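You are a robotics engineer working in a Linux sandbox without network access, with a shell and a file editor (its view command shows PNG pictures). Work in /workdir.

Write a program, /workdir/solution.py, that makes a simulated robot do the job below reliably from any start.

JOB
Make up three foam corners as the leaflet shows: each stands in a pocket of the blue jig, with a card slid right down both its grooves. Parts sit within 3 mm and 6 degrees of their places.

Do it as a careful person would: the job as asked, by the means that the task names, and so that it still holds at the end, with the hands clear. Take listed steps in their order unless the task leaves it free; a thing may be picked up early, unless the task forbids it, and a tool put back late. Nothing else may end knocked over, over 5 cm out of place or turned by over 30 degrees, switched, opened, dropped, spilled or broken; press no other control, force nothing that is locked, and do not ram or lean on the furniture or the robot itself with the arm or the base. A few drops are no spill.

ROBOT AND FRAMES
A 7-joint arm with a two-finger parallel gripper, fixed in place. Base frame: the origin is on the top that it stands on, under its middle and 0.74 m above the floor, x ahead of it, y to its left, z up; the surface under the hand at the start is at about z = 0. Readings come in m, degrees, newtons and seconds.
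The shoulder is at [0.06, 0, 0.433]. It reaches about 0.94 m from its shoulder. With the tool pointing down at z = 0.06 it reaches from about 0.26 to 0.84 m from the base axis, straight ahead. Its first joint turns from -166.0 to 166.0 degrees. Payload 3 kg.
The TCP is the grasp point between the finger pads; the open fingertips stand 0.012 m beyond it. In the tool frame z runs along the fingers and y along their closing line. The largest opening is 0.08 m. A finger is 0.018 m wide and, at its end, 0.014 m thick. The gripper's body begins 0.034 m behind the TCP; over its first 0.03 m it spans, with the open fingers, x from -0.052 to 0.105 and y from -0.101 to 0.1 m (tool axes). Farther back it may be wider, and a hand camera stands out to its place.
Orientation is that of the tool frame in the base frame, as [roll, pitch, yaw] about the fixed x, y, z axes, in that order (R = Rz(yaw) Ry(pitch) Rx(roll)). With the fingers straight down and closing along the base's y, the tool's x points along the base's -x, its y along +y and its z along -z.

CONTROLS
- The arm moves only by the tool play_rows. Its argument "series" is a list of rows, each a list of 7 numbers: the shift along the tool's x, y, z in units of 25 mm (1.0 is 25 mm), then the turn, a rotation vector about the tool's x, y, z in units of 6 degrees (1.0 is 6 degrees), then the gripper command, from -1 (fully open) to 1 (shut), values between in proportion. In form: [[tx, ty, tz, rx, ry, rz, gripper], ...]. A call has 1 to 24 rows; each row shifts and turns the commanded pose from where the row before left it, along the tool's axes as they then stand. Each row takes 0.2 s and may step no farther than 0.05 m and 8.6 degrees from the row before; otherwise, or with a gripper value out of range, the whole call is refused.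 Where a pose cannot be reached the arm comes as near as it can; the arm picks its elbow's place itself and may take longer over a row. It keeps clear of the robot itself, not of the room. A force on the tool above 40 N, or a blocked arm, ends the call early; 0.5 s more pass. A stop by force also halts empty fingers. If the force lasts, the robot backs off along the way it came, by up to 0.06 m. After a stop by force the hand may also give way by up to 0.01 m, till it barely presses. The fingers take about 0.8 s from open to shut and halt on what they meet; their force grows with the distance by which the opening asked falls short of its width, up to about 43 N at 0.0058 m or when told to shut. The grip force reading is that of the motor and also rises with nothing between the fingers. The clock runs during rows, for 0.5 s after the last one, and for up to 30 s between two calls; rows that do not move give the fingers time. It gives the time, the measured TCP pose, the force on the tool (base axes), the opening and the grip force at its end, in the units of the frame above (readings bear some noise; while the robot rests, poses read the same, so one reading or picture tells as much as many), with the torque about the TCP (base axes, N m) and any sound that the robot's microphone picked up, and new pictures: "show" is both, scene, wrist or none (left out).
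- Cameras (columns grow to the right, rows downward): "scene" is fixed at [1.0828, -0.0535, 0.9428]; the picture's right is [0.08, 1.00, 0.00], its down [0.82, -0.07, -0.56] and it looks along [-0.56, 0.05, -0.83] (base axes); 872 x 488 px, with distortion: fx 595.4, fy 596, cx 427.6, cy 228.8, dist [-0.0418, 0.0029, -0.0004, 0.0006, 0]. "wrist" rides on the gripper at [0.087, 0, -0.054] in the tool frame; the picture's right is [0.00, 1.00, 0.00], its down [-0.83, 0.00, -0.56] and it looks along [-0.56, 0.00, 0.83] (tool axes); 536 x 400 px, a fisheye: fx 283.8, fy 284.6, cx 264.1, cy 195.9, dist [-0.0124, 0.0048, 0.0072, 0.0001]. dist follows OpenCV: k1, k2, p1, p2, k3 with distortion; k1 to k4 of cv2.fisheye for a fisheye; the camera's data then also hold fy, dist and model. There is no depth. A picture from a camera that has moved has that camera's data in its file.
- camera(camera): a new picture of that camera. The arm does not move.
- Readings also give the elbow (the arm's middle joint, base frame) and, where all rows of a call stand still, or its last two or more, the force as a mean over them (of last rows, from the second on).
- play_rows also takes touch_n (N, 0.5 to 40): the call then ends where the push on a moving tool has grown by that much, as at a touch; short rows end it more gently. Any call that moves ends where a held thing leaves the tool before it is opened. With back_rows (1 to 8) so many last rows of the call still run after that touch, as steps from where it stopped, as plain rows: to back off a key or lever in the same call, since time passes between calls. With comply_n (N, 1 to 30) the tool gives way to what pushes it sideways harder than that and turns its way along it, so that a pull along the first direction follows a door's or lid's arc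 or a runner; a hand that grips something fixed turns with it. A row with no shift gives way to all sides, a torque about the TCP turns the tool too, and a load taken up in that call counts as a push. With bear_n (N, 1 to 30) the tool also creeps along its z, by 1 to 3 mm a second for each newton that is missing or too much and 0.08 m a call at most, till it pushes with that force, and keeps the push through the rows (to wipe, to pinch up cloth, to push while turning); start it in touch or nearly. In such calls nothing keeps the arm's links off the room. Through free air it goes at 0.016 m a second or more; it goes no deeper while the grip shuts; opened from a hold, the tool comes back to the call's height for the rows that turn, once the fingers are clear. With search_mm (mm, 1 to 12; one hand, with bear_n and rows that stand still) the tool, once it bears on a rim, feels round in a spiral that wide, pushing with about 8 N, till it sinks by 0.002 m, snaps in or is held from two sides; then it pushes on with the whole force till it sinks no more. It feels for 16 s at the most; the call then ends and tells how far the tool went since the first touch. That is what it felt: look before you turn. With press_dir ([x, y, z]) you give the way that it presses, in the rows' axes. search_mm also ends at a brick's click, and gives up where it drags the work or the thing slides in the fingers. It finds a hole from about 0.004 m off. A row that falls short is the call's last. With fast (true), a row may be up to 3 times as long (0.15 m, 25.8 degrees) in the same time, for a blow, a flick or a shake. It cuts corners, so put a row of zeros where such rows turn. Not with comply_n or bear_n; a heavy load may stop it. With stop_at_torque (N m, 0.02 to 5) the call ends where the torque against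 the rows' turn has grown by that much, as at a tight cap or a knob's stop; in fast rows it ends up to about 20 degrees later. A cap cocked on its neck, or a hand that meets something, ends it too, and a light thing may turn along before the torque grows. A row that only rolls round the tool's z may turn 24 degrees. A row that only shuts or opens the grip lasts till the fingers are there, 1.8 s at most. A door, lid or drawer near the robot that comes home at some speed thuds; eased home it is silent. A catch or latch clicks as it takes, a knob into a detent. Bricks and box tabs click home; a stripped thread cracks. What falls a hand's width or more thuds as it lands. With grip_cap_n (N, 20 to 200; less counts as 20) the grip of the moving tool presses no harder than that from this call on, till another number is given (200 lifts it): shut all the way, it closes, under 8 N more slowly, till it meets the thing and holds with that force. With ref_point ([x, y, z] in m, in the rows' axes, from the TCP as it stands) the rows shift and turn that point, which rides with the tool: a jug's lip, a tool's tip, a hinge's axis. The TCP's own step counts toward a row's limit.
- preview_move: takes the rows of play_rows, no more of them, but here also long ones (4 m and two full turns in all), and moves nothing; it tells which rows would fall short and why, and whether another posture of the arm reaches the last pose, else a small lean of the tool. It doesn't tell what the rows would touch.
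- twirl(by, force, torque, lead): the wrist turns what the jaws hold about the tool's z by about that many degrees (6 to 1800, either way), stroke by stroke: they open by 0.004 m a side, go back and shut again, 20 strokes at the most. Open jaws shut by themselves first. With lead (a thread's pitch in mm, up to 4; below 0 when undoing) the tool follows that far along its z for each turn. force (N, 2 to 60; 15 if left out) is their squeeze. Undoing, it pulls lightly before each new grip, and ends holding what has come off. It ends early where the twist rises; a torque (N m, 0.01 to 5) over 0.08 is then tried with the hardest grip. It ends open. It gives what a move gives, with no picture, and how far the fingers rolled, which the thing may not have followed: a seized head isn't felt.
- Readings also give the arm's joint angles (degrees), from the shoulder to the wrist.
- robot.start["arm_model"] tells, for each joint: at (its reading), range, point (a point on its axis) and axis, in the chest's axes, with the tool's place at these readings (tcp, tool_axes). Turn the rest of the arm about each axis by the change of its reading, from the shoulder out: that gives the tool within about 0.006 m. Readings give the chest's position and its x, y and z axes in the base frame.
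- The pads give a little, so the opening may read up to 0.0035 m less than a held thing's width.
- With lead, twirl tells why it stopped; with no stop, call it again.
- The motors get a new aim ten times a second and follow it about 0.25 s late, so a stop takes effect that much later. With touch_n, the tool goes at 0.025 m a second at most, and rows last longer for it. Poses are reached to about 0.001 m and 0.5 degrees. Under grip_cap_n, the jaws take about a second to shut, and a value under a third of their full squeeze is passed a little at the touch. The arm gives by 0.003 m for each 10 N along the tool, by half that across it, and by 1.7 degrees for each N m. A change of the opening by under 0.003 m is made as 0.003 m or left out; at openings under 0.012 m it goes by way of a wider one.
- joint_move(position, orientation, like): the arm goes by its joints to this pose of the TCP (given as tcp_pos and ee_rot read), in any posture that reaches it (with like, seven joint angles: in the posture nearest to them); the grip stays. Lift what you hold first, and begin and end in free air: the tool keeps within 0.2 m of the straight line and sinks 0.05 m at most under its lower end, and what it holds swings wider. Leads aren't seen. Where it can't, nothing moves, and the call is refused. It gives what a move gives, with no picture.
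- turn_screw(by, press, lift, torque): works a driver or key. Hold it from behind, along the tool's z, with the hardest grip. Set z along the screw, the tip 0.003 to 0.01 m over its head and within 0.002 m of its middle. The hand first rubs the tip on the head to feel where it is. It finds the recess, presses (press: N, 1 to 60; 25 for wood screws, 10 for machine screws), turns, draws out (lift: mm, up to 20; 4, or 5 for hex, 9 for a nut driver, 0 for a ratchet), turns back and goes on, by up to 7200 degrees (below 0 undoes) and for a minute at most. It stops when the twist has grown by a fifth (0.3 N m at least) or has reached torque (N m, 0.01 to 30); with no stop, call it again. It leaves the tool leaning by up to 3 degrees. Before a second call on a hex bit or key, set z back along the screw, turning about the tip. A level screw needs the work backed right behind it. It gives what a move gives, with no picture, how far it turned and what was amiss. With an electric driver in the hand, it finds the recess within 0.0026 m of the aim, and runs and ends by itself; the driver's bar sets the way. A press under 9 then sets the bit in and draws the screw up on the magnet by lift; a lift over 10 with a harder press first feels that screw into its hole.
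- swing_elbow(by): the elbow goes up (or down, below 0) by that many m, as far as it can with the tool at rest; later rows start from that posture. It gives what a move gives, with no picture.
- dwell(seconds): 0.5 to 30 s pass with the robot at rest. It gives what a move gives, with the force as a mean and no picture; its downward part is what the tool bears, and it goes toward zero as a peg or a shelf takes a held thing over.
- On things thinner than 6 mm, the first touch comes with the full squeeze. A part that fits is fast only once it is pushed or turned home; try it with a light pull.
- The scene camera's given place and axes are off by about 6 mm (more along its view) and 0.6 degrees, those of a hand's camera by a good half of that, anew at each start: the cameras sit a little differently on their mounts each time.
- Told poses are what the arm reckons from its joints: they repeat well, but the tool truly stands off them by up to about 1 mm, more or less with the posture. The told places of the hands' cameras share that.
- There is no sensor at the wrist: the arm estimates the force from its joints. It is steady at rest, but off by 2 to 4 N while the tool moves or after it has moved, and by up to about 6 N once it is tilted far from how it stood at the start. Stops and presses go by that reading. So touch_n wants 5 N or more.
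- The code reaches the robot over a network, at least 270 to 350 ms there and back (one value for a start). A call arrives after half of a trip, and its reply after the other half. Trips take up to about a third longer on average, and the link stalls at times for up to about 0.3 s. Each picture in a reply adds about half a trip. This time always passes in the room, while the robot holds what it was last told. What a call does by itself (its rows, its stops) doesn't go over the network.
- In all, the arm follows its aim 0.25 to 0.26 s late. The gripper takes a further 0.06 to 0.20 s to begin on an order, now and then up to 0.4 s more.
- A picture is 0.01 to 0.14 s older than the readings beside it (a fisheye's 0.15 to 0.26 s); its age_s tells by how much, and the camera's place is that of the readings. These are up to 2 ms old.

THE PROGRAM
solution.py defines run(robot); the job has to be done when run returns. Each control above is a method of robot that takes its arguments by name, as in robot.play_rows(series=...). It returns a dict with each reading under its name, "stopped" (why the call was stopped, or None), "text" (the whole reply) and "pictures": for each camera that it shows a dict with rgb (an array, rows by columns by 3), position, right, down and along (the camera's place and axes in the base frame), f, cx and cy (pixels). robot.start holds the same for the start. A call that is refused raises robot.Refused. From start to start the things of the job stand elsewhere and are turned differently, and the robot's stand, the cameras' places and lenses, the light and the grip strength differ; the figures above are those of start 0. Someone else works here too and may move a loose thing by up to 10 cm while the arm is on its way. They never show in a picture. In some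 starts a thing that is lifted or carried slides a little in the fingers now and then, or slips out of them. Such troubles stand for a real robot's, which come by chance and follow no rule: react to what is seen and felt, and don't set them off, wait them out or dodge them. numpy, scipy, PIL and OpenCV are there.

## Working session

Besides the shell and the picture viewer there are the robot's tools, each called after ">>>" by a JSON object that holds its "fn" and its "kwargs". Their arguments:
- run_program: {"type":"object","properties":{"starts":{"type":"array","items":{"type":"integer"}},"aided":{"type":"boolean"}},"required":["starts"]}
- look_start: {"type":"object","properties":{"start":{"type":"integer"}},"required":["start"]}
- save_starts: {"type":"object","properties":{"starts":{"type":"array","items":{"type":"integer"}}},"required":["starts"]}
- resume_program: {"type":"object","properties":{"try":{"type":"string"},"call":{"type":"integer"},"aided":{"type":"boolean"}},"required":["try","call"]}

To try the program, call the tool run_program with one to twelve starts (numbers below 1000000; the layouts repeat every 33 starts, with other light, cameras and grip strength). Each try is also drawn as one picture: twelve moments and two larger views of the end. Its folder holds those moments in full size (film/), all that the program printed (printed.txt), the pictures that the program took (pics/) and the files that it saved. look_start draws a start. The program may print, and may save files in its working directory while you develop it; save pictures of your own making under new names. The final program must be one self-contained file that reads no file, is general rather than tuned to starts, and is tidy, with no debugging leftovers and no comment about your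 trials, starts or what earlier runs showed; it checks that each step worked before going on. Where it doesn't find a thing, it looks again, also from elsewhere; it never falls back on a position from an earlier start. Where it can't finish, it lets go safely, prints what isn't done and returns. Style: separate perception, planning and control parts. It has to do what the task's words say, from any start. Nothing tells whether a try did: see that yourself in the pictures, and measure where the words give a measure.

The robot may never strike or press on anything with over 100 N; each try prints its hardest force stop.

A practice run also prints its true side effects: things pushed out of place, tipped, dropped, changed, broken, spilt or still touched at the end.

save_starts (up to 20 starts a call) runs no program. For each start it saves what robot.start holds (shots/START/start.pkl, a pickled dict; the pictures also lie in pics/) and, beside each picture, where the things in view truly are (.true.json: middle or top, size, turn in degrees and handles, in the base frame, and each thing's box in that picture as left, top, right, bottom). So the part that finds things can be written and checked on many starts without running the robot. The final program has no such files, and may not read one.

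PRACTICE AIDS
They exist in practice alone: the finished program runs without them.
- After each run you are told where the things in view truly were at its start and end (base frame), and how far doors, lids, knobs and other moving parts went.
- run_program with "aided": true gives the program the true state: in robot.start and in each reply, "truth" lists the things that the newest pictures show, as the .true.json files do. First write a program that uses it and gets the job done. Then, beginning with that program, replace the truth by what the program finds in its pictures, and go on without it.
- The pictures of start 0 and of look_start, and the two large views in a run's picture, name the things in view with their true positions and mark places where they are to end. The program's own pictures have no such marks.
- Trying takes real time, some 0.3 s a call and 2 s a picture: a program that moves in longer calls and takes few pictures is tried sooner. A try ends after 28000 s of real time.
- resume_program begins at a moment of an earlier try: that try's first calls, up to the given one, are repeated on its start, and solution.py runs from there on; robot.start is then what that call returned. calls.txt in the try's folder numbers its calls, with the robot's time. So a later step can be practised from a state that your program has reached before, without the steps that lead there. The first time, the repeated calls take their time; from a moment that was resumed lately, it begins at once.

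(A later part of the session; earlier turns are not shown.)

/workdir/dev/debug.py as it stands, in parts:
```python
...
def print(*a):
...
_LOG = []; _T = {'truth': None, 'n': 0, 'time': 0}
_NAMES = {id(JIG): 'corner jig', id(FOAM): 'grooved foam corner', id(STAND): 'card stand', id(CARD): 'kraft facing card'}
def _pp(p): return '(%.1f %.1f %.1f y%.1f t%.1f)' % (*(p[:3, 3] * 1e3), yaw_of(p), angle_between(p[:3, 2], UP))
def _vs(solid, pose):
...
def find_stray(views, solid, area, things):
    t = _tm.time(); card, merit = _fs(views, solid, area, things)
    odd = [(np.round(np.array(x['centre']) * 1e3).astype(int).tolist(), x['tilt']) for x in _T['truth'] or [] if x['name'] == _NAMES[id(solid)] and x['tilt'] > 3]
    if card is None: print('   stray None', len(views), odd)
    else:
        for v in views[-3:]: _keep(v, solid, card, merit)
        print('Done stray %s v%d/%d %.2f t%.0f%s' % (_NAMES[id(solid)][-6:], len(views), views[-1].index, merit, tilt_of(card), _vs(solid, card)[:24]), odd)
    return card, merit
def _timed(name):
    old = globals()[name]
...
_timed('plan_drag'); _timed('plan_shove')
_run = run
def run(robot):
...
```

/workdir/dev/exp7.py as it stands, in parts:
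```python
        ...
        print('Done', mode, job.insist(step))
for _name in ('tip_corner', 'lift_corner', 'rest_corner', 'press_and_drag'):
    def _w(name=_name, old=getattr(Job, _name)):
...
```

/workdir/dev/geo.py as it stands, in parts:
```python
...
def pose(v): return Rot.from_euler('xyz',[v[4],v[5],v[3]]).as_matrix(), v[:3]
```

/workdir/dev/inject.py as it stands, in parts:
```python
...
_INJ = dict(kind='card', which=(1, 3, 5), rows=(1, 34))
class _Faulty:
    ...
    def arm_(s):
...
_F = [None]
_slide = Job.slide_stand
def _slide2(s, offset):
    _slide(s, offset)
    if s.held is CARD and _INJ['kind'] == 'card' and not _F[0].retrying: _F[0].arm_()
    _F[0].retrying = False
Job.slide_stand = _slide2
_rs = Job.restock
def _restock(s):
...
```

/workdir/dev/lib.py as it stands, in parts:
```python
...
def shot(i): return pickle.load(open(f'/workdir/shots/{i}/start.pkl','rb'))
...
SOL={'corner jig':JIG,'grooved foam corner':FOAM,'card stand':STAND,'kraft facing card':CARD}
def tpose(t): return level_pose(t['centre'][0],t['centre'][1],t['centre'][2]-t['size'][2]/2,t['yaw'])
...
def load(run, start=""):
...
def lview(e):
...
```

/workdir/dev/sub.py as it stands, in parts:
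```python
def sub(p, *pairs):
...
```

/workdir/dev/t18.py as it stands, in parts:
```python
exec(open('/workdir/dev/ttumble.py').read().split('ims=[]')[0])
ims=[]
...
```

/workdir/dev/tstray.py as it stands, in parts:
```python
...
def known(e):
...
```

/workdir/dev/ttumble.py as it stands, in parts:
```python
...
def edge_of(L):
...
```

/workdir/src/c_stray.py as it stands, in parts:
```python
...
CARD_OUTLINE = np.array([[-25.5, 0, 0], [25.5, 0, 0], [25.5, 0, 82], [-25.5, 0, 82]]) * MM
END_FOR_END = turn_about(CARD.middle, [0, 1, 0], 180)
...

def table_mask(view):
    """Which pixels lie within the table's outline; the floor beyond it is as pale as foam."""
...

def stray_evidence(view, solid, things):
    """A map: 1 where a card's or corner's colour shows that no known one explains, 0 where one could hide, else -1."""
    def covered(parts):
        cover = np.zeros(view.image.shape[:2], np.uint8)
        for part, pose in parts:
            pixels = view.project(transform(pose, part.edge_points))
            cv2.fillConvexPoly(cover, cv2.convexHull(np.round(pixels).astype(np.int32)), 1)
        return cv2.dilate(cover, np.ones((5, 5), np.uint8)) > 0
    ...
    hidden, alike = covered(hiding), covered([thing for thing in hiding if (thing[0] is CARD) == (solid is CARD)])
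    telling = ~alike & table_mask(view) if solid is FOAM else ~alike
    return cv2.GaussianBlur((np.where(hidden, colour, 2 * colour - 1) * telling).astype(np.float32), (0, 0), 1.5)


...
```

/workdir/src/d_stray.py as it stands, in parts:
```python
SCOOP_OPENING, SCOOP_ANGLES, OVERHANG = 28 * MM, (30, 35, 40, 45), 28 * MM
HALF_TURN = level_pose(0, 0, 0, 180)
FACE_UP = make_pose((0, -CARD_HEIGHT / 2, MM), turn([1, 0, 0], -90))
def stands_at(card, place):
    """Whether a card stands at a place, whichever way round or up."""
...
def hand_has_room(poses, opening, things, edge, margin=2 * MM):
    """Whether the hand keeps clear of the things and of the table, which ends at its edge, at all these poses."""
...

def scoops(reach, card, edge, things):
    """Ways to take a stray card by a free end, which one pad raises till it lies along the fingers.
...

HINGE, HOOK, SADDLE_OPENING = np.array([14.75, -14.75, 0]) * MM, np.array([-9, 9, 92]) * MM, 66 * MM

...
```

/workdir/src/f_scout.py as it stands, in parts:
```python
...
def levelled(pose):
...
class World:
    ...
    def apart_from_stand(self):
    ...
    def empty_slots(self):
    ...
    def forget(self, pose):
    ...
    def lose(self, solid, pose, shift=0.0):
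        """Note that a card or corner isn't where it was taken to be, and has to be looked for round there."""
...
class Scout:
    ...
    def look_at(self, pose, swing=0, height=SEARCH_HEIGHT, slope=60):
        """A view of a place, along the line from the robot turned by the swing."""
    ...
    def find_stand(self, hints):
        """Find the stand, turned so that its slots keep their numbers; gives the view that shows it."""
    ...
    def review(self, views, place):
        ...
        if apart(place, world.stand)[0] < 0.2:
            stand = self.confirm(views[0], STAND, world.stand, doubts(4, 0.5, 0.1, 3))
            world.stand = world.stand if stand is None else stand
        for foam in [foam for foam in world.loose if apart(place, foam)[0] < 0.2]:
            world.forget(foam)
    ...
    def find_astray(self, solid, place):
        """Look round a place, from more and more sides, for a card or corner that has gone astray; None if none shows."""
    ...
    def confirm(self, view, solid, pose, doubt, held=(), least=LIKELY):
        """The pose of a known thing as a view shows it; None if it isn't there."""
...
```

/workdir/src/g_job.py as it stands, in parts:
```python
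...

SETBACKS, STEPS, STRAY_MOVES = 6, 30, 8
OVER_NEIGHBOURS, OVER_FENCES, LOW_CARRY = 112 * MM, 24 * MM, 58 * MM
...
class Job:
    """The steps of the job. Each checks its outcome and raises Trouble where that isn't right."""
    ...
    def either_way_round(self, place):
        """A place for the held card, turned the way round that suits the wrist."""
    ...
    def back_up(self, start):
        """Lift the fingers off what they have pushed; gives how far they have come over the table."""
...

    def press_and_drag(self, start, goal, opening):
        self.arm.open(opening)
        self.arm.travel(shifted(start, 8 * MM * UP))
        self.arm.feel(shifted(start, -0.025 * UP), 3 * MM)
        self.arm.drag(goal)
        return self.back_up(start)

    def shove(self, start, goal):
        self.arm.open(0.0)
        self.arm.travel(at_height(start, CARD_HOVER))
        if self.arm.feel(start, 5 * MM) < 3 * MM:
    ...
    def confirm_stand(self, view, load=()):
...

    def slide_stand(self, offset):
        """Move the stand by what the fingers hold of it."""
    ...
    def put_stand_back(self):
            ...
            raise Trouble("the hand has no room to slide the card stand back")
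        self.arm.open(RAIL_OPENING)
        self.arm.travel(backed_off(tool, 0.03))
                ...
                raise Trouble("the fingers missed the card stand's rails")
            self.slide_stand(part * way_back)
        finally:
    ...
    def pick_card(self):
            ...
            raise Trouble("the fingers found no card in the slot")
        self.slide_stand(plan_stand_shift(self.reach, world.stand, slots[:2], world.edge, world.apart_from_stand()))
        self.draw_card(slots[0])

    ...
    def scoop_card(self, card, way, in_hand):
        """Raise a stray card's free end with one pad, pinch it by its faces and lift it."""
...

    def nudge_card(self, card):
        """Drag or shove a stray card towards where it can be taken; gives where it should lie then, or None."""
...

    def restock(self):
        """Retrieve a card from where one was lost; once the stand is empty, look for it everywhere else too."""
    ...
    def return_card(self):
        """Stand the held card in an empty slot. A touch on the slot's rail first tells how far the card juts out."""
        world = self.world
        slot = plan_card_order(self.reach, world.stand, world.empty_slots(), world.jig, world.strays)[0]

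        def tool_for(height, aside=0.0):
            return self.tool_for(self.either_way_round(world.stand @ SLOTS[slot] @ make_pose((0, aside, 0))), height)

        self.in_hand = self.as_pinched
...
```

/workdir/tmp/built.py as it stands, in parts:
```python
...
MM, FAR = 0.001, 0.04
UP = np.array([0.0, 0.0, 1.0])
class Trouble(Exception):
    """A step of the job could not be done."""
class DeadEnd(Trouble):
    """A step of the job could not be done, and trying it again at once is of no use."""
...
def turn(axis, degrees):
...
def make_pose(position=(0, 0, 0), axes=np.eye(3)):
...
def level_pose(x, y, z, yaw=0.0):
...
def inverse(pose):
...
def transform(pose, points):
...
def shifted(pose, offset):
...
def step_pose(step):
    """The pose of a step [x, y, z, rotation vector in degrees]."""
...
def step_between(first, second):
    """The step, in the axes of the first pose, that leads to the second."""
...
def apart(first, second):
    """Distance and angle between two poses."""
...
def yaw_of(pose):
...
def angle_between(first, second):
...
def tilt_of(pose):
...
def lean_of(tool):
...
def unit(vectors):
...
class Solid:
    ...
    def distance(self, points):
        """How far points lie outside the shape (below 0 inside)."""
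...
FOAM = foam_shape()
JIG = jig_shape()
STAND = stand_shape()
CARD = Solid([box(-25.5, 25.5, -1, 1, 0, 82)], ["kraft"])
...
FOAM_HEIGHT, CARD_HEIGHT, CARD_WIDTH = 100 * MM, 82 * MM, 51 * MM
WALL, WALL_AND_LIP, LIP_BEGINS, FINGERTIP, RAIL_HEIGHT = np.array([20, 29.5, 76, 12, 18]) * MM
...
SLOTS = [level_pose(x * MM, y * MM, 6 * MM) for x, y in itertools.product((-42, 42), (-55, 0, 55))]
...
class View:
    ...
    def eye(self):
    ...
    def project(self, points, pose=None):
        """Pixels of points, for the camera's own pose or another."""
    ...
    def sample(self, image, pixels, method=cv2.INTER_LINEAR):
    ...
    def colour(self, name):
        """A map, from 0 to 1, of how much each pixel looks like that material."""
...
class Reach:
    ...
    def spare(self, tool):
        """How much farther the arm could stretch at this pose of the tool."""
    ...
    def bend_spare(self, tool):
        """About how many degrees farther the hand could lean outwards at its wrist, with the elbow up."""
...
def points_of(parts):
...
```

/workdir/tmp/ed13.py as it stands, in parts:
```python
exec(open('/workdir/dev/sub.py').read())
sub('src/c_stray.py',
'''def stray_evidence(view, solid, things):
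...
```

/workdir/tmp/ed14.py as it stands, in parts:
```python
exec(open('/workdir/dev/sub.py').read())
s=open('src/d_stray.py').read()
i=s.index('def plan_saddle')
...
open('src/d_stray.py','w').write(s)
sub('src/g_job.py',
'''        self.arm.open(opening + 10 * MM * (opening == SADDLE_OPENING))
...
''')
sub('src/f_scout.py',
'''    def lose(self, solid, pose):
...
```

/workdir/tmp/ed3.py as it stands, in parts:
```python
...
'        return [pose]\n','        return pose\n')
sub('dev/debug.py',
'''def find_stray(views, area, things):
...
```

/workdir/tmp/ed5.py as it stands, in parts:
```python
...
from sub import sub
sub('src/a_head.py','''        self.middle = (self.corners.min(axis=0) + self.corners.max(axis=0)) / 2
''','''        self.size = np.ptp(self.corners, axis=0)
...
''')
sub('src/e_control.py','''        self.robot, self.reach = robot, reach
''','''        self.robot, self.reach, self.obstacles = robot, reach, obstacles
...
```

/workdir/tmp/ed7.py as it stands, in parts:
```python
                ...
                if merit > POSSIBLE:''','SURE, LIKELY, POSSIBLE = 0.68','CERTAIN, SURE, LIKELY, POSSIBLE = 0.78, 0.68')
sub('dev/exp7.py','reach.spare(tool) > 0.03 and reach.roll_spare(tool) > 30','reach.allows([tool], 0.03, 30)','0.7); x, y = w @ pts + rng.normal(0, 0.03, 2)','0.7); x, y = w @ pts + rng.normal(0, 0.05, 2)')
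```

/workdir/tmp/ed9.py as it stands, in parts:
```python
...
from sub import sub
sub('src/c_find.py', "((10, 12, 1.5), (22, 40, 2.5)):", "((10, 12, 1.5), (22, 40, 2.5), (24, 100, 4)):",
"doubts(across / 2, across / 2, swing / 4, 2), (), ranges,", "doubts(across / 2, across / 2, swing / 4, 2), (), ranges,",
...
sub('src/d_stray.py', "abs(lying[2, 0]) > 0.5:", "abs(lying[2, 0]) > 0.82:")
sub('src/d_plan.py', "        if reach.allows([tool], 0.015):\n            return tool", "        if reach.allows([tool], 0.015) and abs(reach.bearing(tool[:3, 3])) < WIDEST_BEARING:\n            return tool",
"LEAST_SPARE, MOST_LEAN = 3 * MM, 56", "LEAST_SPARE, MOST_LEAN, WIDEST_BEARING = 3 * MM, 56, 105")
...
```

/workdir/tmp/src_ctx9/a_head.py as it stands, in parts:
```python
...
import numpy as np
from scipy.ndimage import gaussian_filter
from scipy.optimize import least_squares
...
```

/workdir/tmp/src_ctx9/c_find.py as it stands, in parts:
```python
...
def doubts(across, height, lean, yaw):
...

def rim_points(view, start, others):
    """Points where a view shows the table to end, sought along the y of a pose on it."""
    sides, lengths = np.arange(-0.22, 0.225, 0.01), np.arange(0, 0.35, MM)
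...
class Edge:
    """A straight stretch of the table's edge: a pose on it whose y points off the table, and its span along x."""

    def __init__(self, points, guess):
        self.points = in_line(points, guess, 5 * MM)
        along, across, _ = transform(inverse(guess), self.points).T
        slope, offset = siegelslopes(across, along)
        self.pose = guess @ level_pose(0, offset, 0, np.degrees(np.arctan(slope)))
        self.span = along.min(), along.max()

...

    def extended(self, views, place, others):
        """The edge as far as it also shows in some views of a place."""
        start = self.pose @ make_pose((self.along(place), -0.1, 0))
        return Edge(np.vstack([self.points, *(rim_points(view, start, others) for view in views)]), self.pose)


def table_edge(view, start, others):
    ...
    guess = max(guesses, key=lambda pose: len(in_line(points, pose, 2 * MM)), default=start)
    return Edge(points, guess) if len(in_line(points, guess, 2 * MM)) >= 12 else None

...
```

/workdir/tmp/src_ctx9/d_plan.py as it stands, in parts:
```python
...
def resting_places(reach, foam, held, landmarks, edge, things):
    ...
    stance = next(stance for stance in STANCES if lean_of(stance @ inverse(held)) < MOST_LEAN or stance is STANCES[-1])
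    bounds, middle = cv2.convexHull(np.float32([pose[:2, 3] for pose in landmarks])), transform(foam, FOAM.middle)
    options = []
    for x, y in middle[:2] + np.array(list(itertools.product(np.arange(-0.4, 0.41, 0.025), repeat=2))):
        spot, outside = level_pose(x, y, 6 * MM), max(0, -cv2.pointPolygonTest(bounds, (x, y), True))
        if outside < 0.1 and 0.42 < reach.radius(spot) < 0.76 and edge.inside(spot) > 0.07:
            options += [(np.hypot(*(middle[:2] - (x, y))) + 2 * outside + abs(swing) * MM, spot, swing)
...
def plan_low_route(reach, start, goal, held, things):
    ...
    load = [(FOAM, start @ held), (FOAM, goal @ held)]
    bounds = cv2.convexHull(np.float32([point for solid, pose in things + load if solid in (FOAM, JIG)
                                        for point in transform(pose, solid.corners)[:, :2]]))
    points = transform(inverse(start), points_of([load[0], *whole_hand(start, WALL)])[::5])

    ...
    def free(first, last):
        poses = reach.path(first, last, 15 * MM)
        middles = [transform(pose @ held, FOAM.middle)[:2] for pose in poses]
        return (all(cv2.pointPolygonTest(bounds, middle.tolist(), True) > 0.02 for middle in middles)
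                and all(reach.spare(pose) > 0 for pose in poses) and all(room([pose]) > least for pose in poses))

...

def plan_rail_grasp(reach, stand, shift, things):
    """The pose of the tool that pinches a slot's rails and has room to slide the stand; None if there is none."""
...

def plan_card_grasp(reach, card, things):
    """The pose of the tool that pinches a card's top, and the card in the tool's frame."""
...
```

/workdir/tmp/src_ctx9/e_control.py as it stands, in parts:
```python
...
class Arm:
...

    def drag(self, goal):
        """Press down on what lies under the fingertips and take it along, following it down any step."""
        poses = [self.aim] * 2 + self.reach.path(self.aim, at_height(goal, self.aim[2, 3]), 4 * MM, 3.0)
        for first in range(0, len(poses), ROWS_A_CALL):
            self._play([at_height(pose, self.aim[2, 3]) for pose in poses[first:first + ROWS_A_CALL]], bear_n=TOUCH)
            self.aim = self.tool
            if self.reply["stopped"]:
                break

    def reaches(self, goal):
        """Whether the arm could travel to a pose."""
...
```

```bash
cd /workdir && cat > tmp/ed15.py <<'EOF'
exec(open('/workdir/dev/sub.py').read())
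def between(path, start, end, new):
    s=open(path).read(); i=s.index(start); j=s.index(end,i) if end else len(s)
    open(path,'w').write(s[:i]+new+s[j:])

# ---- the table's outline
between('src/c_stray.py','def table_mask(view):','def stray_evidence','')
sub('src/c_stray.py',
'''    """A map: 1 where a card's or corner's colour shows that no known one explains, 0 where one could hide, else -1."""
    def covered(parts):
''','''    """A map: 1 where a card's or corner's colour shows that no known one explains, 0 where one could hide, else -1.

    The floor is as pale as foam, so it tells nothing of a corner.
    """
    def covered(parts):
''',
'''    telling = ~alike & table_mask(view) if solid is FOAM else ~alike
    return cv2.GaussianBlur((np.where(hidden, colour, 2 * colour - 1) * telling).astype(np.float32), (0, 0), 1.5)
''','''    evidence = np.where(hidden, colour, 2 * colour - 1) * ~alike
    if solid is FOAM and len(outline := table_outline(view)):
        evidence *= cv2.fillPoly(np.zeros(evidence.shape, np.uint8), [np.int32(view.project(outline))], 1)
    return cv2.GaussianBlur(np.float32(evidence), (0, 0), 1.5)
''')
sub('src/c_find.py',
'''def rim_points(view, start, others):
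''','''def table_outline(view):
    """Points all round the part of the table that a view shows."""
    cell = 6 * MM
    pixels, covered = plan_pixels(view, 0, WORKSPACE, cell)
    green = np.uint8(view.sample(view.colour("table"), pixels) * covered > 0.5)
    green = cv2.morphologyEx(green, cv2.MORPH_OPEN, np.ones((5, 5), np.uint8))
    if not green.any():
        return np.zeros((0, 3))
    cv2.fillConvexPoly(green, cv2.convexHull(cv2.findNonZero(green)), 1)
    cells = cv2.findContours(green, cv2.RETR_EXTERNAL, cv2.CHAIN_APPROX_NONE)[0][0][:, 0]
    return np.c_[WORKSPACE[0] + cells * cell, np.zeros(len(cells))]


def depth_within(points, position):
    """How far, seen from above, a position lies within the outline round some points (below 0 outside)."""
    return cv2.pointPolygonTest(cv2.convexHull(np.float32(points)[:, :2].copy()), position[:2].tolist(), True)


def rim_points(view, start, others):
''',
'''    """A straight stretch of the table's edge: a pose on it whose y points off the table, and its span along x."""

    def __init__(self, points, guess):
        self.points = in_line(points, guess, 5 * MM)
''','''    """A straight stretch of the table's edge: a pose on it whose y points off the table, and its span along x.

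    The outline goes round all of the table that has been seen with it.
    """

    def __init__(self, points, guess, outline):
        self.points, self.outline = in_line(points, guess, 5 * MM), outline
''',
'''    def extended(self, views, place, others):
''','''    def margin(self, pose):
        """How far a place lies within all the table's edges, as far as they are known."""
        return min(self.inside(pose), depth_within(self.outline, pose[:3, 3]))

    def extended(self, views, place, others):
''',
'''        return Edge(np.vstack([self.points, *(rim_points(view, start, others) for view in views)]), self.pose)
''','''        return Edge(np.vstack([self.points, *(rim_points(view, start, others) for view in views)]), self.pose,
                    np.vstack([self.outline, *map(table_outline, views)]))
''',
'''    return Edge(points, guess) if len''','''    return Edge(points, guess, table_outline(view)) if len''')
sub('src/d_plan.py',
'''    bounds, middle = cv2.convexHull(np.float32([pose[:2, 3] for pose in landmarks])), transform(foam, FOAM.middle)
''','''    bounds, middle = [pose[:3, 3] for pose in landmarks], transform(foam, FOAM.middle)
''',
'''        spot, outside = level_pose(x, y, 6 * MM), max(0, -cv2.pointPolygonTest(bounds, (x, y), True))
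''','''        spot = level_pose(x, y, 6 * MM)
        outside = max(0, -depth_within(bounds, spot[:3, 3]))
''',
'''    bounds = cv2.convexHull(np.float32([point for solid, pose in things + load if solid in (FOAM, JIG)
                                        for point in transform(pose, solid.corners)[:, :2]]))
''','''    bounds = np.vstack([transform(pose, solid.corners) for solid, pose in things + load if solid in (FOAM, JIG)])
''',
'''        middles = [transform(pose @ held, FOAM.middle)[:2] for pose in poses]
        return (all(cv2.pointPolygonTest(bounds, middle.tolist(), True) > 0.02 for middle in middles)
''','''        return (all(depth_within(bounds, transform(pose @ held, FOAM.middle)) > 0.02 for pose in poses)
''')

# ---- cards held aslant; the stand turned back
between('src/d_plan.py','def plan_rail_grasp','def plan_card_grasp','''def plan_rail_grasp(reach, stand, goal, things):
    """The pose of the tool that pinches a slot's rails and has room to slide the stand; None if there is none."""
    options = []
    for slot, flip in itertools.product(SLOTS, (0, 180)):
        grip = at_height(slot, RAIL_GRIP) @ make_pose(axes=turn(UP, flip) @ HAND_DOWN)
        way = [stand @ step_pose(part * step_between(stand, goal)) @ grip for part in np.linspace(0, 1, 5)]
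        room = min(gap(whole_hand(pose, RAIL_OPENING), things) for pose in way)
        roll = min(map(reach.roll_spare, way))
        if room > 5 * MM and roll > 15:
            options.append((3 * min(room, 0.015) + reach.radius(way[-1]) + 1e-4 * roll, way[0]))
    return max(options, key=lambda option: option[0])[1] if options else None


def card_in_hand(depth, slant=0):
    """A card in the tool's frame, its x towards the camera, pinched so far below its top, or aslant at a corner."""
    axes = turn([0, 1, 0], -slant) @ np.diag([1.0, -1.0, -1.0])
    return inverse(make_pose((-17 * MM * slant / 45, 0, CARD_HEIGHT - depth), axes))


''')
sub('src/d_plan.py','''def plan_card_grasp(reach, card, things):''','''def plan_slot(reach, stand, slots, held, things):
    """The first of some slots that a held card can be stood in, and the card's pose in the stand's frame; or None."""
    for slot in slots:
        places = [SLOTS[slot] @ level_pose(0, 0, 0, flip) for flip in (0, 180)]
        for place in sorted(places, key=lambda place: -reach.roll_spare(stand @ place @ inverse(held))):
            tool = stand @ place @ inverse(held)
            if reach.allows([tool]) and gap(whole_hand(tool, 10 * MM), things) > 0:
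                return slot, place
    return None


def plan_card_grasp(reach, card, things):''')

between('src/d_stray.py','def scoops(','HINGE, HOOK','''def scoops(reach, card, edge, things, stretch=0.01):
    """Ways to take a stray card by a free end, which one pad raises till it lies along the fingers.

    Each is the tool's poses from the approach to the pinch, and the card in the tool's frame.
    """
    for slant, lying in itertools.product(SLANTS, sorted((card, card @ END_FOR_END), key=lambda pose: -pose[2, 2])):
        held, lying = card_in_hand(CARD_GRIP_DEPTHS[0], slant), lying if lying[2, 1] > 0 else lying @ HALF_TURN
        steep = lying[2, 1] < 0.5
        slope = 90 if steep else np.degrees(np.arctan2(lying[2, 2], lying[2, 1]))
        if slope < -10 or (slant and not steep):
            continue
        for rise in sorted({min(90 - slope, angle) for angle in SCOOP_ANGLES}):
            raised = lying @ make_pose(axes=turn([1, 0, 0], -rise))
            contact = transform(raised, [0, -SCOOP_OPENING / 2, CARD_HEIGHT - MM])
            ends = [transform(lying, turn([1, 0, 0], -angle) @ UP * (CARD_HEIGHT + room)) for angle, room
                    in [(0, 5 * MM)] + [(angle, -1.5 * MM) for angle in np.arange(0, rise - 12, 6)]]
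            for tool in sorted((raised @ flip @ inverse(held) for flip in (np.eye(4), HALF_TURN)),
                               key=lambda pose: -reach.roll_spare(pose)):
                way = [shifted(tool, end - contact) for end in ends * (len(ends) > 1)] + [tool]
                way.insert(0, backed_off(way[0], 0.03))
                if (lean_of(tool) < 70 and reach.allows(way, stretch, 10 + stretch / 2 / MM)
                        and hand_has_room(way[:2] + way[:1:-3], SCOOP_OPENING, things, edge)):
                    yield way, held


def footing(card):
    """A level pose on the table under a card's middle, with its y along the card."""
    return level_pose(*transform(card, CARD.middle)[:2], 0, np.degrees(np.arctan2(-card[0, 2], card[1, 2])))


def lies_on_the_table(card):
    return transform(card, CARD_OUTLINE)[:, 2].max() < 5 * MM


def card_can_slide(card, shift, things):
    """Whether a card can slide so far without getting any deeper into the things than it seems to be."""
    count, points = int(np.linalg.norm(shift) / (6 * MM)) + 1, transform(card, CARD.edge_points)
    swept = points + np.arange(1, count + 1)[:, None, None] / count * shift
    return gap_from(swept.reshape(-1, 3), things) > min(gap_from(points, things), 0) - 1.5 * MM


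def fingers_can_pass(reach, start, goal, opening, edge, things):
    way = [start, *reach.path(start, goal, 0.012, 15)]
    return (min(map(reach.radius, way)) > CARD_RADIUS - 0.04 and reach.allows(way)
            and hand_has_room(way, opening, things, edge))


def shoves(reach, card, edge, things):
    """Pushes on a raised edge of a card that slide it off what it rests on: the tool's start, goal and opening."""
    points, middle = transform(card, CARD.edge_points), transform(card, CARD.middle)
    lines = [np.cross(card[:3, 1], UP) if abs(card[2, 1]) < 0.98 else card[:3, 0]]
    lines += [pose[:3, 0] for solid, pose in things if solid in (JIG, STAND)]
    options = []
    for line, quarter in itertools.product(lines, range(0, 360, 90)):
        frame = level_pose(*middle[:2], 0, np.degrees(np.arctan2(line[1], line[0])) + quarter)
        shifts = (length * frame[:3, 0] for length in np.arange(0.03, 0.25, 0.01))
        shift = next((s for s in shifts if gap_from(points * [1, 1, 0] + s + 3 * MM * UP, things) > 8 * MM), None)
        if shift is None or edge.margin(shifted(frame, shift)) < 0.03 or not card_can_slide(card, shift, things):
            continue
        along, across, up = transform(inverse(frame), points).T
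        for height, aside in itertools.product(SHOVE_HEIGHTS, np.arange(-30, 31, 5) * MM):
            met = (np.abs(across - aside) < 7 * MM) & (up > height + 4 * MM) & (up < height + 0.025)
            if met.any():
                start = frame @ level_pose(along[met].min() - 0.022, aside, height + FINGERTIP)
                options.append((np.linalg.norm(shift) + 3 * abs(aside) + height, start, shift + 0.01 * unit(shift)))
    for (_, start, shift), yaw in itertools.product(sorted(options, key=lambda option: option[0]), (90, 270, 0, 180)):
        tool = start @ make_pose(axes=turn(UP, yaw) @ HAND_DOWN)
        if (hand_has_room([tool, shifted(tool, 0.02 * UP)], 0, [(CARD, card)], edge)
                and fingers_can_pass(reach, tool, shifted(tool, shift), 0, edge, things)):
            yield tool, shifted(tool, shift), 0.0


def plan_press(reach, card, shift, twist, edge, things):
    """Where fingertips can press on a card to drag and twist it: the tool's start, goal and opening; or None."""
    place = footing(card)
    grips = itertools.product(np.array([0, -20, 20]) * MM, (90, 60, 120, 30, 150, 0), [8 * MM])
    for (along, yaw, opening), flip in itertools.product([(0, 0, 46 * MM)] if twist else grips, (0, 180)):
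        height = transform(card, CARD.middle + along * UP)[2] + MM + 0.012 * np.tan(np.arccos(abs(card[2, 1])))
        start = place @ make_pose((0, along, height + FINGERTIP + 2 * MM), turn(UP, yaw + flip) @ HAND_DOWN)
        goal = make_pose(start[:3, 3] + shift, turn(UP, twist) @ start[:3, :3])
        if edge.inside(goal) > 5 * MM and fingers_can_pass(reach, start, goal, opening, edge, things):
            return start, goal, opening
    return None


def jutting_places(reach, askew, edge, things):
    """Places where a card, lying so much askew, juts over the table's edge and can well be scooped up."""
    inside = CARD_HEIGHT / 2 * np.cos(np.radians(askew)) - OVERHANG
    places = [edge.pose @ level_pose(x, -inside, 0, askew) for x in np.arange(*np.add(edge.span, (0.04, -0.04)), 0.025)]
    return [place for place in places if any(scoops(reach, place @ FACE_UP, edge, things, 0.022))]


def drags(reach, card, edge, things):
    """Drags that bring a lying card towards a place where it can be scooped up: the tool's start, goal and opening."""
    place = footing(card)
    askew = (yaw_of(place) - yaw_of(edge.pose) + 90) % 180 - 90
    stops = [shifted(place, turn(UP, yaw_of(place) + yaw)[:, 0] * length)
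             for yaw in range(0, 360, 15) for length in (0.04, 0.07, 0.1, 0.14, 0.19, 0.25)]
    stops = [stop for stop in stops if edge.margin(stop) > 0.025 and gap([(CARD, stop @ FACE_UP)], things) > 4 * MM
             and card_can_slide(card, (stop - place)[:3, 3], things)]
    for wanted in sorted([0, 25, -25] + [askew] * int(abs(askew) < 40), key=lambda angle: abs(angle - askew)):
        goals, taken = jutting_places(reach, wanted, edge, things), []
        routes = [(goal, goal) for goal in goals] + list(itertools.product(stops, goals))
        routes.sort(key=lambda r: apart(place, r[0])[0] + 1.2 * apart(*r)[0] + 0.03 * (r[0] is not r[1]))
        for stop, goal in routes:
            shift, direct = (stop - place)[:3, 3], stop is goal
            leg = (card, shift) if direct else (stop @ FACE_UP, (goal - stop)[:3, 3])
            if all(stop is not other for other in taken) and card_can_slide(*leg, things):
                taken.append(stop)
                twist = np.clip(wanted - askew, -70, 70) * (direct and lies_on_the_table(card))
                if press := plan_press(reach, card, shift, twist, edge, things):
                    yield press


def plan_nudge(reach, card, futile, edge, things):
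    """The next shove or drag for a stray card, unlike those that have been of no use; None if there is none."""
    options = itertools.chain([] if lies_on_the_table(card) else shoves(reach, card, edge, things),
                              drags(reach, card, edge, things) if abs(card[2, 1]) > 0.88 else [])
    return next((nudge for nudge in options
                 if all(apart(nudge[0], start)[0] + apart(nudge[1], goal)[0] > 0.04 for start, goal, _ in futile)), None)


''')
sub('src/d_stray.py','''HALF_TURN = level''','''SLANTS, SHOVE_HEIGHTS = (0, 22, 45), np.array([3, 9, 17, 27, 33, 46, 60]) * MM
HALF_TURN = level''')

between('src/e_control.py','    def drag(self, goal):','    def reaches','''    def drag(self, goal):
        """Press lightly on what the fingertips touch and take it along; a jolt on the way isn't the end of it."""
        level = self.aim[2, 3] - 1.7 * MM
        for _ in range(3):
            start = at_height(self.aim, level)
            if not self._play([start] * 2 + self.reach.path(start, at_height(goal, level), 4 * MM, 3.0)):
                break

''')

between('src/g_job.py','    def press_and_drag','    def shove','''    def press_and_drag(self, start, goal, opening):
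        self.arm.open(opening)
        self.arm.travel(shifted(start, 8 * MM * UP))
        if self.arm.feel(shifted(start, -9 * MM * UP), 3 * MM) > 1.5 * MM:
            self.arm.drag(goal)
        return self.back_up(start)

''')
sub('src/g_job.py','''    def shove(self, start, goal):
        self.arm.open(0.0)
''','''    def shove(self, start, goal, opening):
        self.arm.open(opening)
''')
between('src/g_job.py','    def slide_stand','        self.arm.open(RAIL_OPENING)','''    def slide_stand(self, goal):
        """Move the stand to a pose by what the fingers hold of it."""
        held = inverse(self.arm.tool) @ self.world.stand
        try:
            self.arm.move(goal @ inverse(self.world.stand) @ self.arm.aim, stride=8 * MM)
        finally:
            self.world.stand = levelled(self.arm.tool @ held)

    def put_stand_back(self):
        """Slide the empty stand back to its place by a slot's rails; gives whether it was out of place."""
        world = self.world
        if world.stocked:
            return False
        self.confirm_stand(self.scout.look_at(world.stand, height=TRAVEL_HEIGHT))
        way_back = step_between(levelled(world.stand), world.stand_home)
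        if np.linalg.norm(way_back[:3]) < 0.012 and abs(way_back[5]) < 8:
            return False
        for part in (1, 0.75, 0.5):
            goal = world.stand @ step_pose(part * way_back)
            tool = plan_rail_grasp(self.reach, world.stand, goal, world.apart_from_stand())
            if tool is not None:
                break
        else:
            raise Trouble("the hand has no room to slide the card stand back")
''')
sub('src/g_job.py','self.slide_stand(part * way_back)','self.slide_stand(goal)',
'''        self.slide_stand(plan_stand_shift(self.reach, world.stand, slots[:2], world.edge, world.apart_from_stand()))
''','''        shift = plan_stand_shift(self.reach, world.stand, slots[:2], world.edge, world.apart_from_stand())
        if shift.any():
            self.slide_stand(shifted(world.stand, shift))
''')
between('src/g_job.py','    def nudge_card','    def restock','''    def free_slot(self, in_hand):
        world = self.world
        slots = plan_card_order(self.reach, world.stand, world.empty_slots(), world.jig, world.strays)
        return plan_slot(self.reach, world.stand, slots, in_hand, world.things(*world.lying(CARD)))

    def retrieve_card(self, place):
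        """Bring a card that has gone astray near a place back to the stand; gives whether that worked."""
        world, futile, before = self.world, [], place
        for _ in range(STRAY_MOVES):
            card = self.scout.find_astray(CARD, place)
            if card is None:
                return False
            if slots := [slot for slot in world.empty_slots() if stands_at(card, world.stand @ SLOTS[slot])]:
                world.stocked.add(slots[0])
                world.forget(card)
                return True
            for way, in_hand in scoops(self.reach, card, world.edge, world.things(card)):
                if self.free_slot(in_hand) and self.arm.reaches(way[1]):
                    self.scoop_card(card, way, in_hand)
                    self.return_card()
                    return True
            if np.abs(CARD.distance(transform(inverse(before) @ card, CARD_OUTLINE))).max() > 8 * MM:
                futile, before = [], card
            nudge = plan_nudge(self.reach, card, futile, world.edge, world.things(card)) if len(futile) < 3 else None
            if nudge is None:
                return False
            futile.append(nudge)
            place = shifted(card, (self.press_and_drag if nudge[2] else self.shove)(*nudge))
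            world.lose(CARD, place)
        return False

''')
sub('src/g_job.py','''        slot = plan_card_order(self.reach, world.stand, world.empty_slots(), world.jig, world.strays)[0]

        def tool_for(height, aside=0.0):
            return self.tool_for(self.either_way_round(world.stand @ SLOTS[slot] @ make_pose((0, aside, 0))), height)
''','''        if not (free := self.free_slot(self.as_pinched)):
            raise DeadEnd("the card can't be stood in any slot")
        slot, place = free

        def tool_for(height, aside=0.0):
            return self.tool_for(world.stand @ place @ make_pose((0, aside, 0)), height)
''','SETBACKS, STEPS, STRAY_MOVES = 6, 30, 8','SETBACKS, STEPS, STRAY_MOVES = 6, 30, 10')
sub('src/f_scout.py','''            stand = self.confirm(views[0], STAND, world.stand, doubts(4, 0.5, 0.1, 3))
            world.stand = world.stand if stand is None else stand
''','''            sightings = (self.confirm(view, STAND, world.stand, doubts(4, 0.5, 0.1, 3)) for view in views)
            if (stand := next((pose for pose in sightings if pose is not None), None)) is None:
                self.find_stand([world.stand])
            else:
                world.stand = stand
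''')
s=open('dev/debug.py').read()
i=s.index('def _timed'); j=s.index('_run = run')
s=s[:i]+'''_pn = plan_nudge
def plan_nudge(reach, card, futile, edge, things):
    t = _tm.time(); out = _pn(reach, card, futile, edge, things)
    _LOG[-1]['plan'] = (card, list(futile), dict(edge.__dict__), [(_NAMES.get(id(s)), p) for s, p in things])
    print('Done', out and '%s %s > %s' % ('drag' if out[2] else 'shove', (out[0][:3, 3] * 1e3).round(), (out[1][:2, 3] * 1e3).round()), '%.0fs' % (_tm.time() - t)); return out
_sc0 = Job.scoop_card
def _scoop(s, card, way, held):
    print('Done scoop lean %.0f slant %.0f' % (lean_of(way[-1]), angle_between(held[:3, 2], -UP))); return _sc0(s, card, way, held)
Job.scoop_card = _scoop
'''+s[j:]
s=s.replace("""and x['tilt'] > 3]""","""and (x['tilt'] > 3 if solid is FOAM else 7 < x['tilt'] < 173)]""")
s=s.replace("""print('Done stray %s v%d/%d %.2f t%.0f%s' % (_NAMES[id(solid)][-6:], len(views), views[-1].index, merit, tilt_of(card), _vs(solid, card)[:24]), odd)""",
"""_c = transform(card, solid.middle) * 1e3; _e = min([np.linalg.norm(_c - o[0]) for o in odd], default=-1)
        print('Done', 'card' if solid is CARD else 'foam', 'v%d/%d %.2f' % (len(views), views[-1].index, merit), _c.round(), 't%.0f n%.0f' % (tilt_of(card), np.degrees(np.arccos(abs(card[2, 1])))), '' if 0 <= _e < 4 else odd)""")
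open('dev/debug.py','w').write(s)
sub('dev/inject.py','''_slide = Job.slide_stand
def _slide2(s, offset):
    _slide(s, offset)
    if s.held is CARD and _INJ['kind'] == 'card' and not _F[0].retrying: _F[0].arm_()
    _F[0].retrying = False
Job.slide_stand = _slide2
''','''_draw = Job.draw_card
def _draw2(s, slot):
    if _INJ['kind'] == 'card' and not _F[0].retrying: _F[0].arm_()
    _F[0].retrying = False
    _draw(s, slot)
Job.draw_card = _draw2
''')
sub('dev/exp7.py',", 'press_and_drag')",", 'steer_corner')")
EOF
python3 tmp/ed15.py && cat > dev/tnudge.py <<'EOF'
exec(open('/workdir/dev/ttumble.py').read().split('ims=[]')[0])
def pp(p): return (p[:3,3]*1e3).round(), round(yaw_of(p@make_pose(axes=HAND_DOWN)))
for run,st,i in [(45,14,22),(45,14,19),(45,8,38),(45,8,41),(45,11,56),(45,2,18),(45,2,44),(45,17,83),(45,17,18),(45,17,40)]:
    R=Reach(shot(st)); L=load(run,st); e=edge_of(L); f=[f for f in L[i]['fits'] if f['name']=='kraft facing card'][-1]; card=f['pose']
    T=L[i]['truth']; c=transform(card,CARD.middle)
    things=[(SOL[t['name']],tpose(t)) for t in T if t['name'] in SOL and t['tilt']<8]
    things=[(s,p@level_pose(0,0,0,0)) for s,p in things]
    e=e.extended([lview(L[k]) for k in (i-2,i-1,i)],card,things)
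    t0=time.time(); sc=next(scoops(R,card,e,things),None); n=plan_nudge(R,card,[],e,things)
    print(run,st,i,(c*1e3).round(),'scoop',sc and (round(lean_of(sc[0][-1])),round(angle_between(sc[1][:3,2],-UP))),'nudge',n and (pp(n[0]),pp(n[1]),n[2]),'%.1fs'%(time.time()-t0))
EOF
python3 dev/tnudge.py
```

```text
45 14 22 [166. 411.  20.] scoop None nudge ((array([211., 367.,  45.]), -130), (array([134., 431.,  45.]), -130), 0.0) 1.2s
45 14 19 [167. 382.  24.] scoop None nudge ((array([167., 402.,  40.]), -120), (array([ 98., 524.,  40.]), -120), 0.008) 5.4s
45 8 38 [433. 174.  19.] scoop None nudge ((array([454., 135.,  39.]), -151), (array([385., 257.,  39.]), -151), 0.0) 0.8s
45 8 41 [450. 187.  18.] scoop None nudge ((array([412., 216.,  21.]), 52), (array([506., 142.,  21.]), 52), 0.0) 0.8s
45 11 56 [354. 355.  37.] scoop None nudge ((array([361., 377.,  72.]), -19), (array([309., 226.,  72.]), -19), 0.0) 0.3s
45 2 18 [531. 252.   1.] scoop None nudge None 34.7s
45 2 44 [531. 252.  -1.] scoop None nudge None 49.4s
45 17 83 [431. 465.   2.] scoop None nudge ((array([431., 465.,  17.]), 88), (array([121., 541.,  17.]), 88), 0.008) 0.4s
45 17 18 [217. 462.   1.] scoop None nudge ((array([217., 462.,  16.]), 0), (array([212., 540.,  16.]), 25), 0.046) 0.6s
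45 17 40 [216. 382.  26.] scoop None nudge ((array([216., 382.,  42.]), -121), (array([ 95., 540.,  42.]), -121), 0.008) 6.1s
```

```bash
cd /workdir && cat >> dev/sub.py <<'EOF'
def between(path, start, end, new):
    s=open(path).read(); i=s.index(start); j=s.index(end,i) if end else len(s)
    open(path,'w').write(s[:i]+new+s[j:])
EOF
cat > tmp/ed16.py <<'EOF'
exec(open('/workdir/dev/sub.py').read())
between('src/d_stray.py','def drags(','def plan_nudge','''def stopovers(place, goals, edge, things):
    """Places for a card on its way round the things, each with the length of the way left to the nearest goal."""
    cell, ticks = 0.015, np.arange(-36, 37)
    spots = place[:3, 3] + cell * np.array([[[x, y, 0] for y in ticks] for x in ticks])
    points = (spots[:, :, None] + CARD.edge_points[::7] @ (place @ FACE_UP)[:3, :3].T
              + (place @ FACE_UP - place)[:3, 3]).reshape(-1, 3)
    room = np.min([solid.distance(transform(inverse(pose), points)) for solid, pose in things], axis=0)
    free = room.reshape(*spots.shape[:2], -1).min(axis=2) > 2 * MM
    free[free] = [edge.margin(make_pose(spot)) > 0.018 for spot in spots[free]]
    left = np.min([np.linalg.norm(spots - goal[:3, 3], axis=2) for goal in goals], axis=0)
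    left[left > 2 * cell] = np.inf
    for _ in range(100):
        left = np.where(free, grey_erosion(left, structure=-cell * np.hypot(*np.mgrid[-1:2, -1:2])), np.inf)
    return [(make_pose(spot, place[:3, :3]), way) for spot, way in zip(spots[left < np.inf], left[left < np.inf])]


def drags(reach, card, edge, things):
    """Drags that bring a lying card towards a place where it can be scooped up: the tool's start, goal and opening."""
    place = footing(card)
    askew = (yaw_of(place) - yaw_of(edge.pose) + 90) % 180 - 90
    for wanted in sorted([0, 25, -25] + [askew] * int(abs(askew) < 40), key=lambda angle: abs(angle - askew)):
        if not (goals := jutting_places(reach, wanted, edge, things)):
            continue
        twist = np.clip(wanted - askew, -70, 70) * lies_on_the_table(card)
        options = [((goal - place)[:3, 3], twist, 0.0) for goal in goals]
        options += [((stop - place)[:3, 3], 0, way + 0.03) for stop, way in stopovers(place, goals, edge, things)
                    if apart(stop, place)[0] > 0.035]
        options.sort(key=lambda option: np.linalg.norm(option[0]) + 1.3 * option[2])
        for shift, twist, _ in itertools.islice((o for o in options if card_can_slide(card, o[0], things)), 30):
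            if press := plan_press(reach, card, shift, twist, edge, things):
                yield press


''')
sub('src/a_head.py','import gaussian_filter','import gaussian_filter, grey_erosion')
EOF
python3 tmp/ed16.py && python3 dev/tnudge.py; cat > tmp/t.py <<'EOF'
exec(open('/workdir/dev/ttumble.py').read().split('ims=[]')[0])
run,st,i=45,11,56
R=Reach(shot(st)); L=load(run,st); e=edge_of(L); f=[f for f in L[i]['fits'] if f['name']=='kraft facing card'][-1]; card=f['pose']
T=L[i]['truth']; things=[(SOL[t['name']],tpose(t)) for t in T if t['name'] in SOL and t['tilt']<8]
print(card)
for slant in SLANTS:
  for lying in (card, card@END_FOR_END):
    for flip in (np.eye(4),HALF_TURN):
        tool=lying@flip@inverse(card_in_hand(0.008,slant)); pts=points_of(whole_hand(tool,SCOOP_OPENING))
        if lean_of(tool)<80: print(slant,tool[:3,3]*1e3,round(lean_of(tool)),'spare %.0f roll %.0f bend %.0f'%(R.spare(tool)*1e3,R.roll_spare(tool),R.bend_spare(tool)),'low %.0f gap %.0f'%(pts[:,2].min()*1e3,gap_from(pts,things)*1e3))
EOF
python3 tmp/t.py
```

```text
45 14 22 [166. 411.  20.] scoop None nudge ((array([211., 367.,  45.]), -130), (array([134., 431.,  45.]), -130), 0.0) 1.3s
45 14 19 [167. 382.  24.] scoop None nudge ((array([167., 402.,  40.]), -120), (array([ 92., 537.,  40.]), -120), 0.008) 6.3s
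45 8 38 [433. 174.  19.] scoop None nudge ((array([454., 135.,  39.]), -151), (array([385., 257.,  39.]), -151), 0.0) 0.9s
45 8 41 [450. 187.  18.] scoop None nudge ((array([412., 216.,  21.]), 52), (array([506., 142.,  21.]), 52), 0.0) 0.9s
45 11 56 [354. 355.  37.] scoop None nudge ((array([361., 377.,  72.]), -19), (array([309., 226.,  72.]), -19), 0.0) 0.3s
45 2 18 [531. 252.   1.] scoop None nudge ((array([531., 252.,  17.]), -176), (array([531., 117.,  17.]), -176), 0.008) 5.2s
45 2 44 [531. 252.  -1.] scoop None nudge ((array([551., 253.,  15.]), -176), (array([536., 118.,  15.]), -176), 0.008) 11.7s
45 17 83 [431. 465.   2.] scoop None nudge ((array([431., 465.,  17.]), 88), (array([121., 541.,  17.]), 88), 0.008) 1.4s
45 17 18 [217. 462.   1.] scoop None nudge ((array([217., 462.,  16.]), 0), (array([212., 540.,  16.]), 25), 0.046) 1.3s
45 17 40 [216. 382.  26.] scoop None nudge ((array([216., 382.,  42.]), -121), (array([ 95., 540.,  42.]), -121), 0.008) 7.6s
[[ 0.42 -0.32 -0.85  0.39]
 [-0.15 -0.95  0.29  0.34]
 [-0.89  0.   -0.45  0.05]
 [ 0.    0.    0.    1.  ]]
0 [381.54 345.96  51.32] 63 spare 160 roll 53 bend 70 low 27 gap -10
0 [381.54 345.96  51.32] 63 spare 160 roll 95 bend 70 low -34 gap -10
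22 [378.03 347.19  58.76] 41 spare 224 roll 95 bend 62 low 13 gap -10
45 [318.48 367.5   37.01] 72 spare 259 roll 45 bend 11 low -60 gap -3
45 [374.36 348.48  66.53] 18 spare 279 roll 96 bend 52 low 52 gap -10
```

```bash
cd /workdir && (cat src/*.py dev/debug.py dev/inject.py; echo "_INJ = dict(kind='card', which=(1,3,5), rows=(3,22))") > solution.py && python3 -m pyflakes solution.py 2>/dev/null | head
```

```text
(no output)
```

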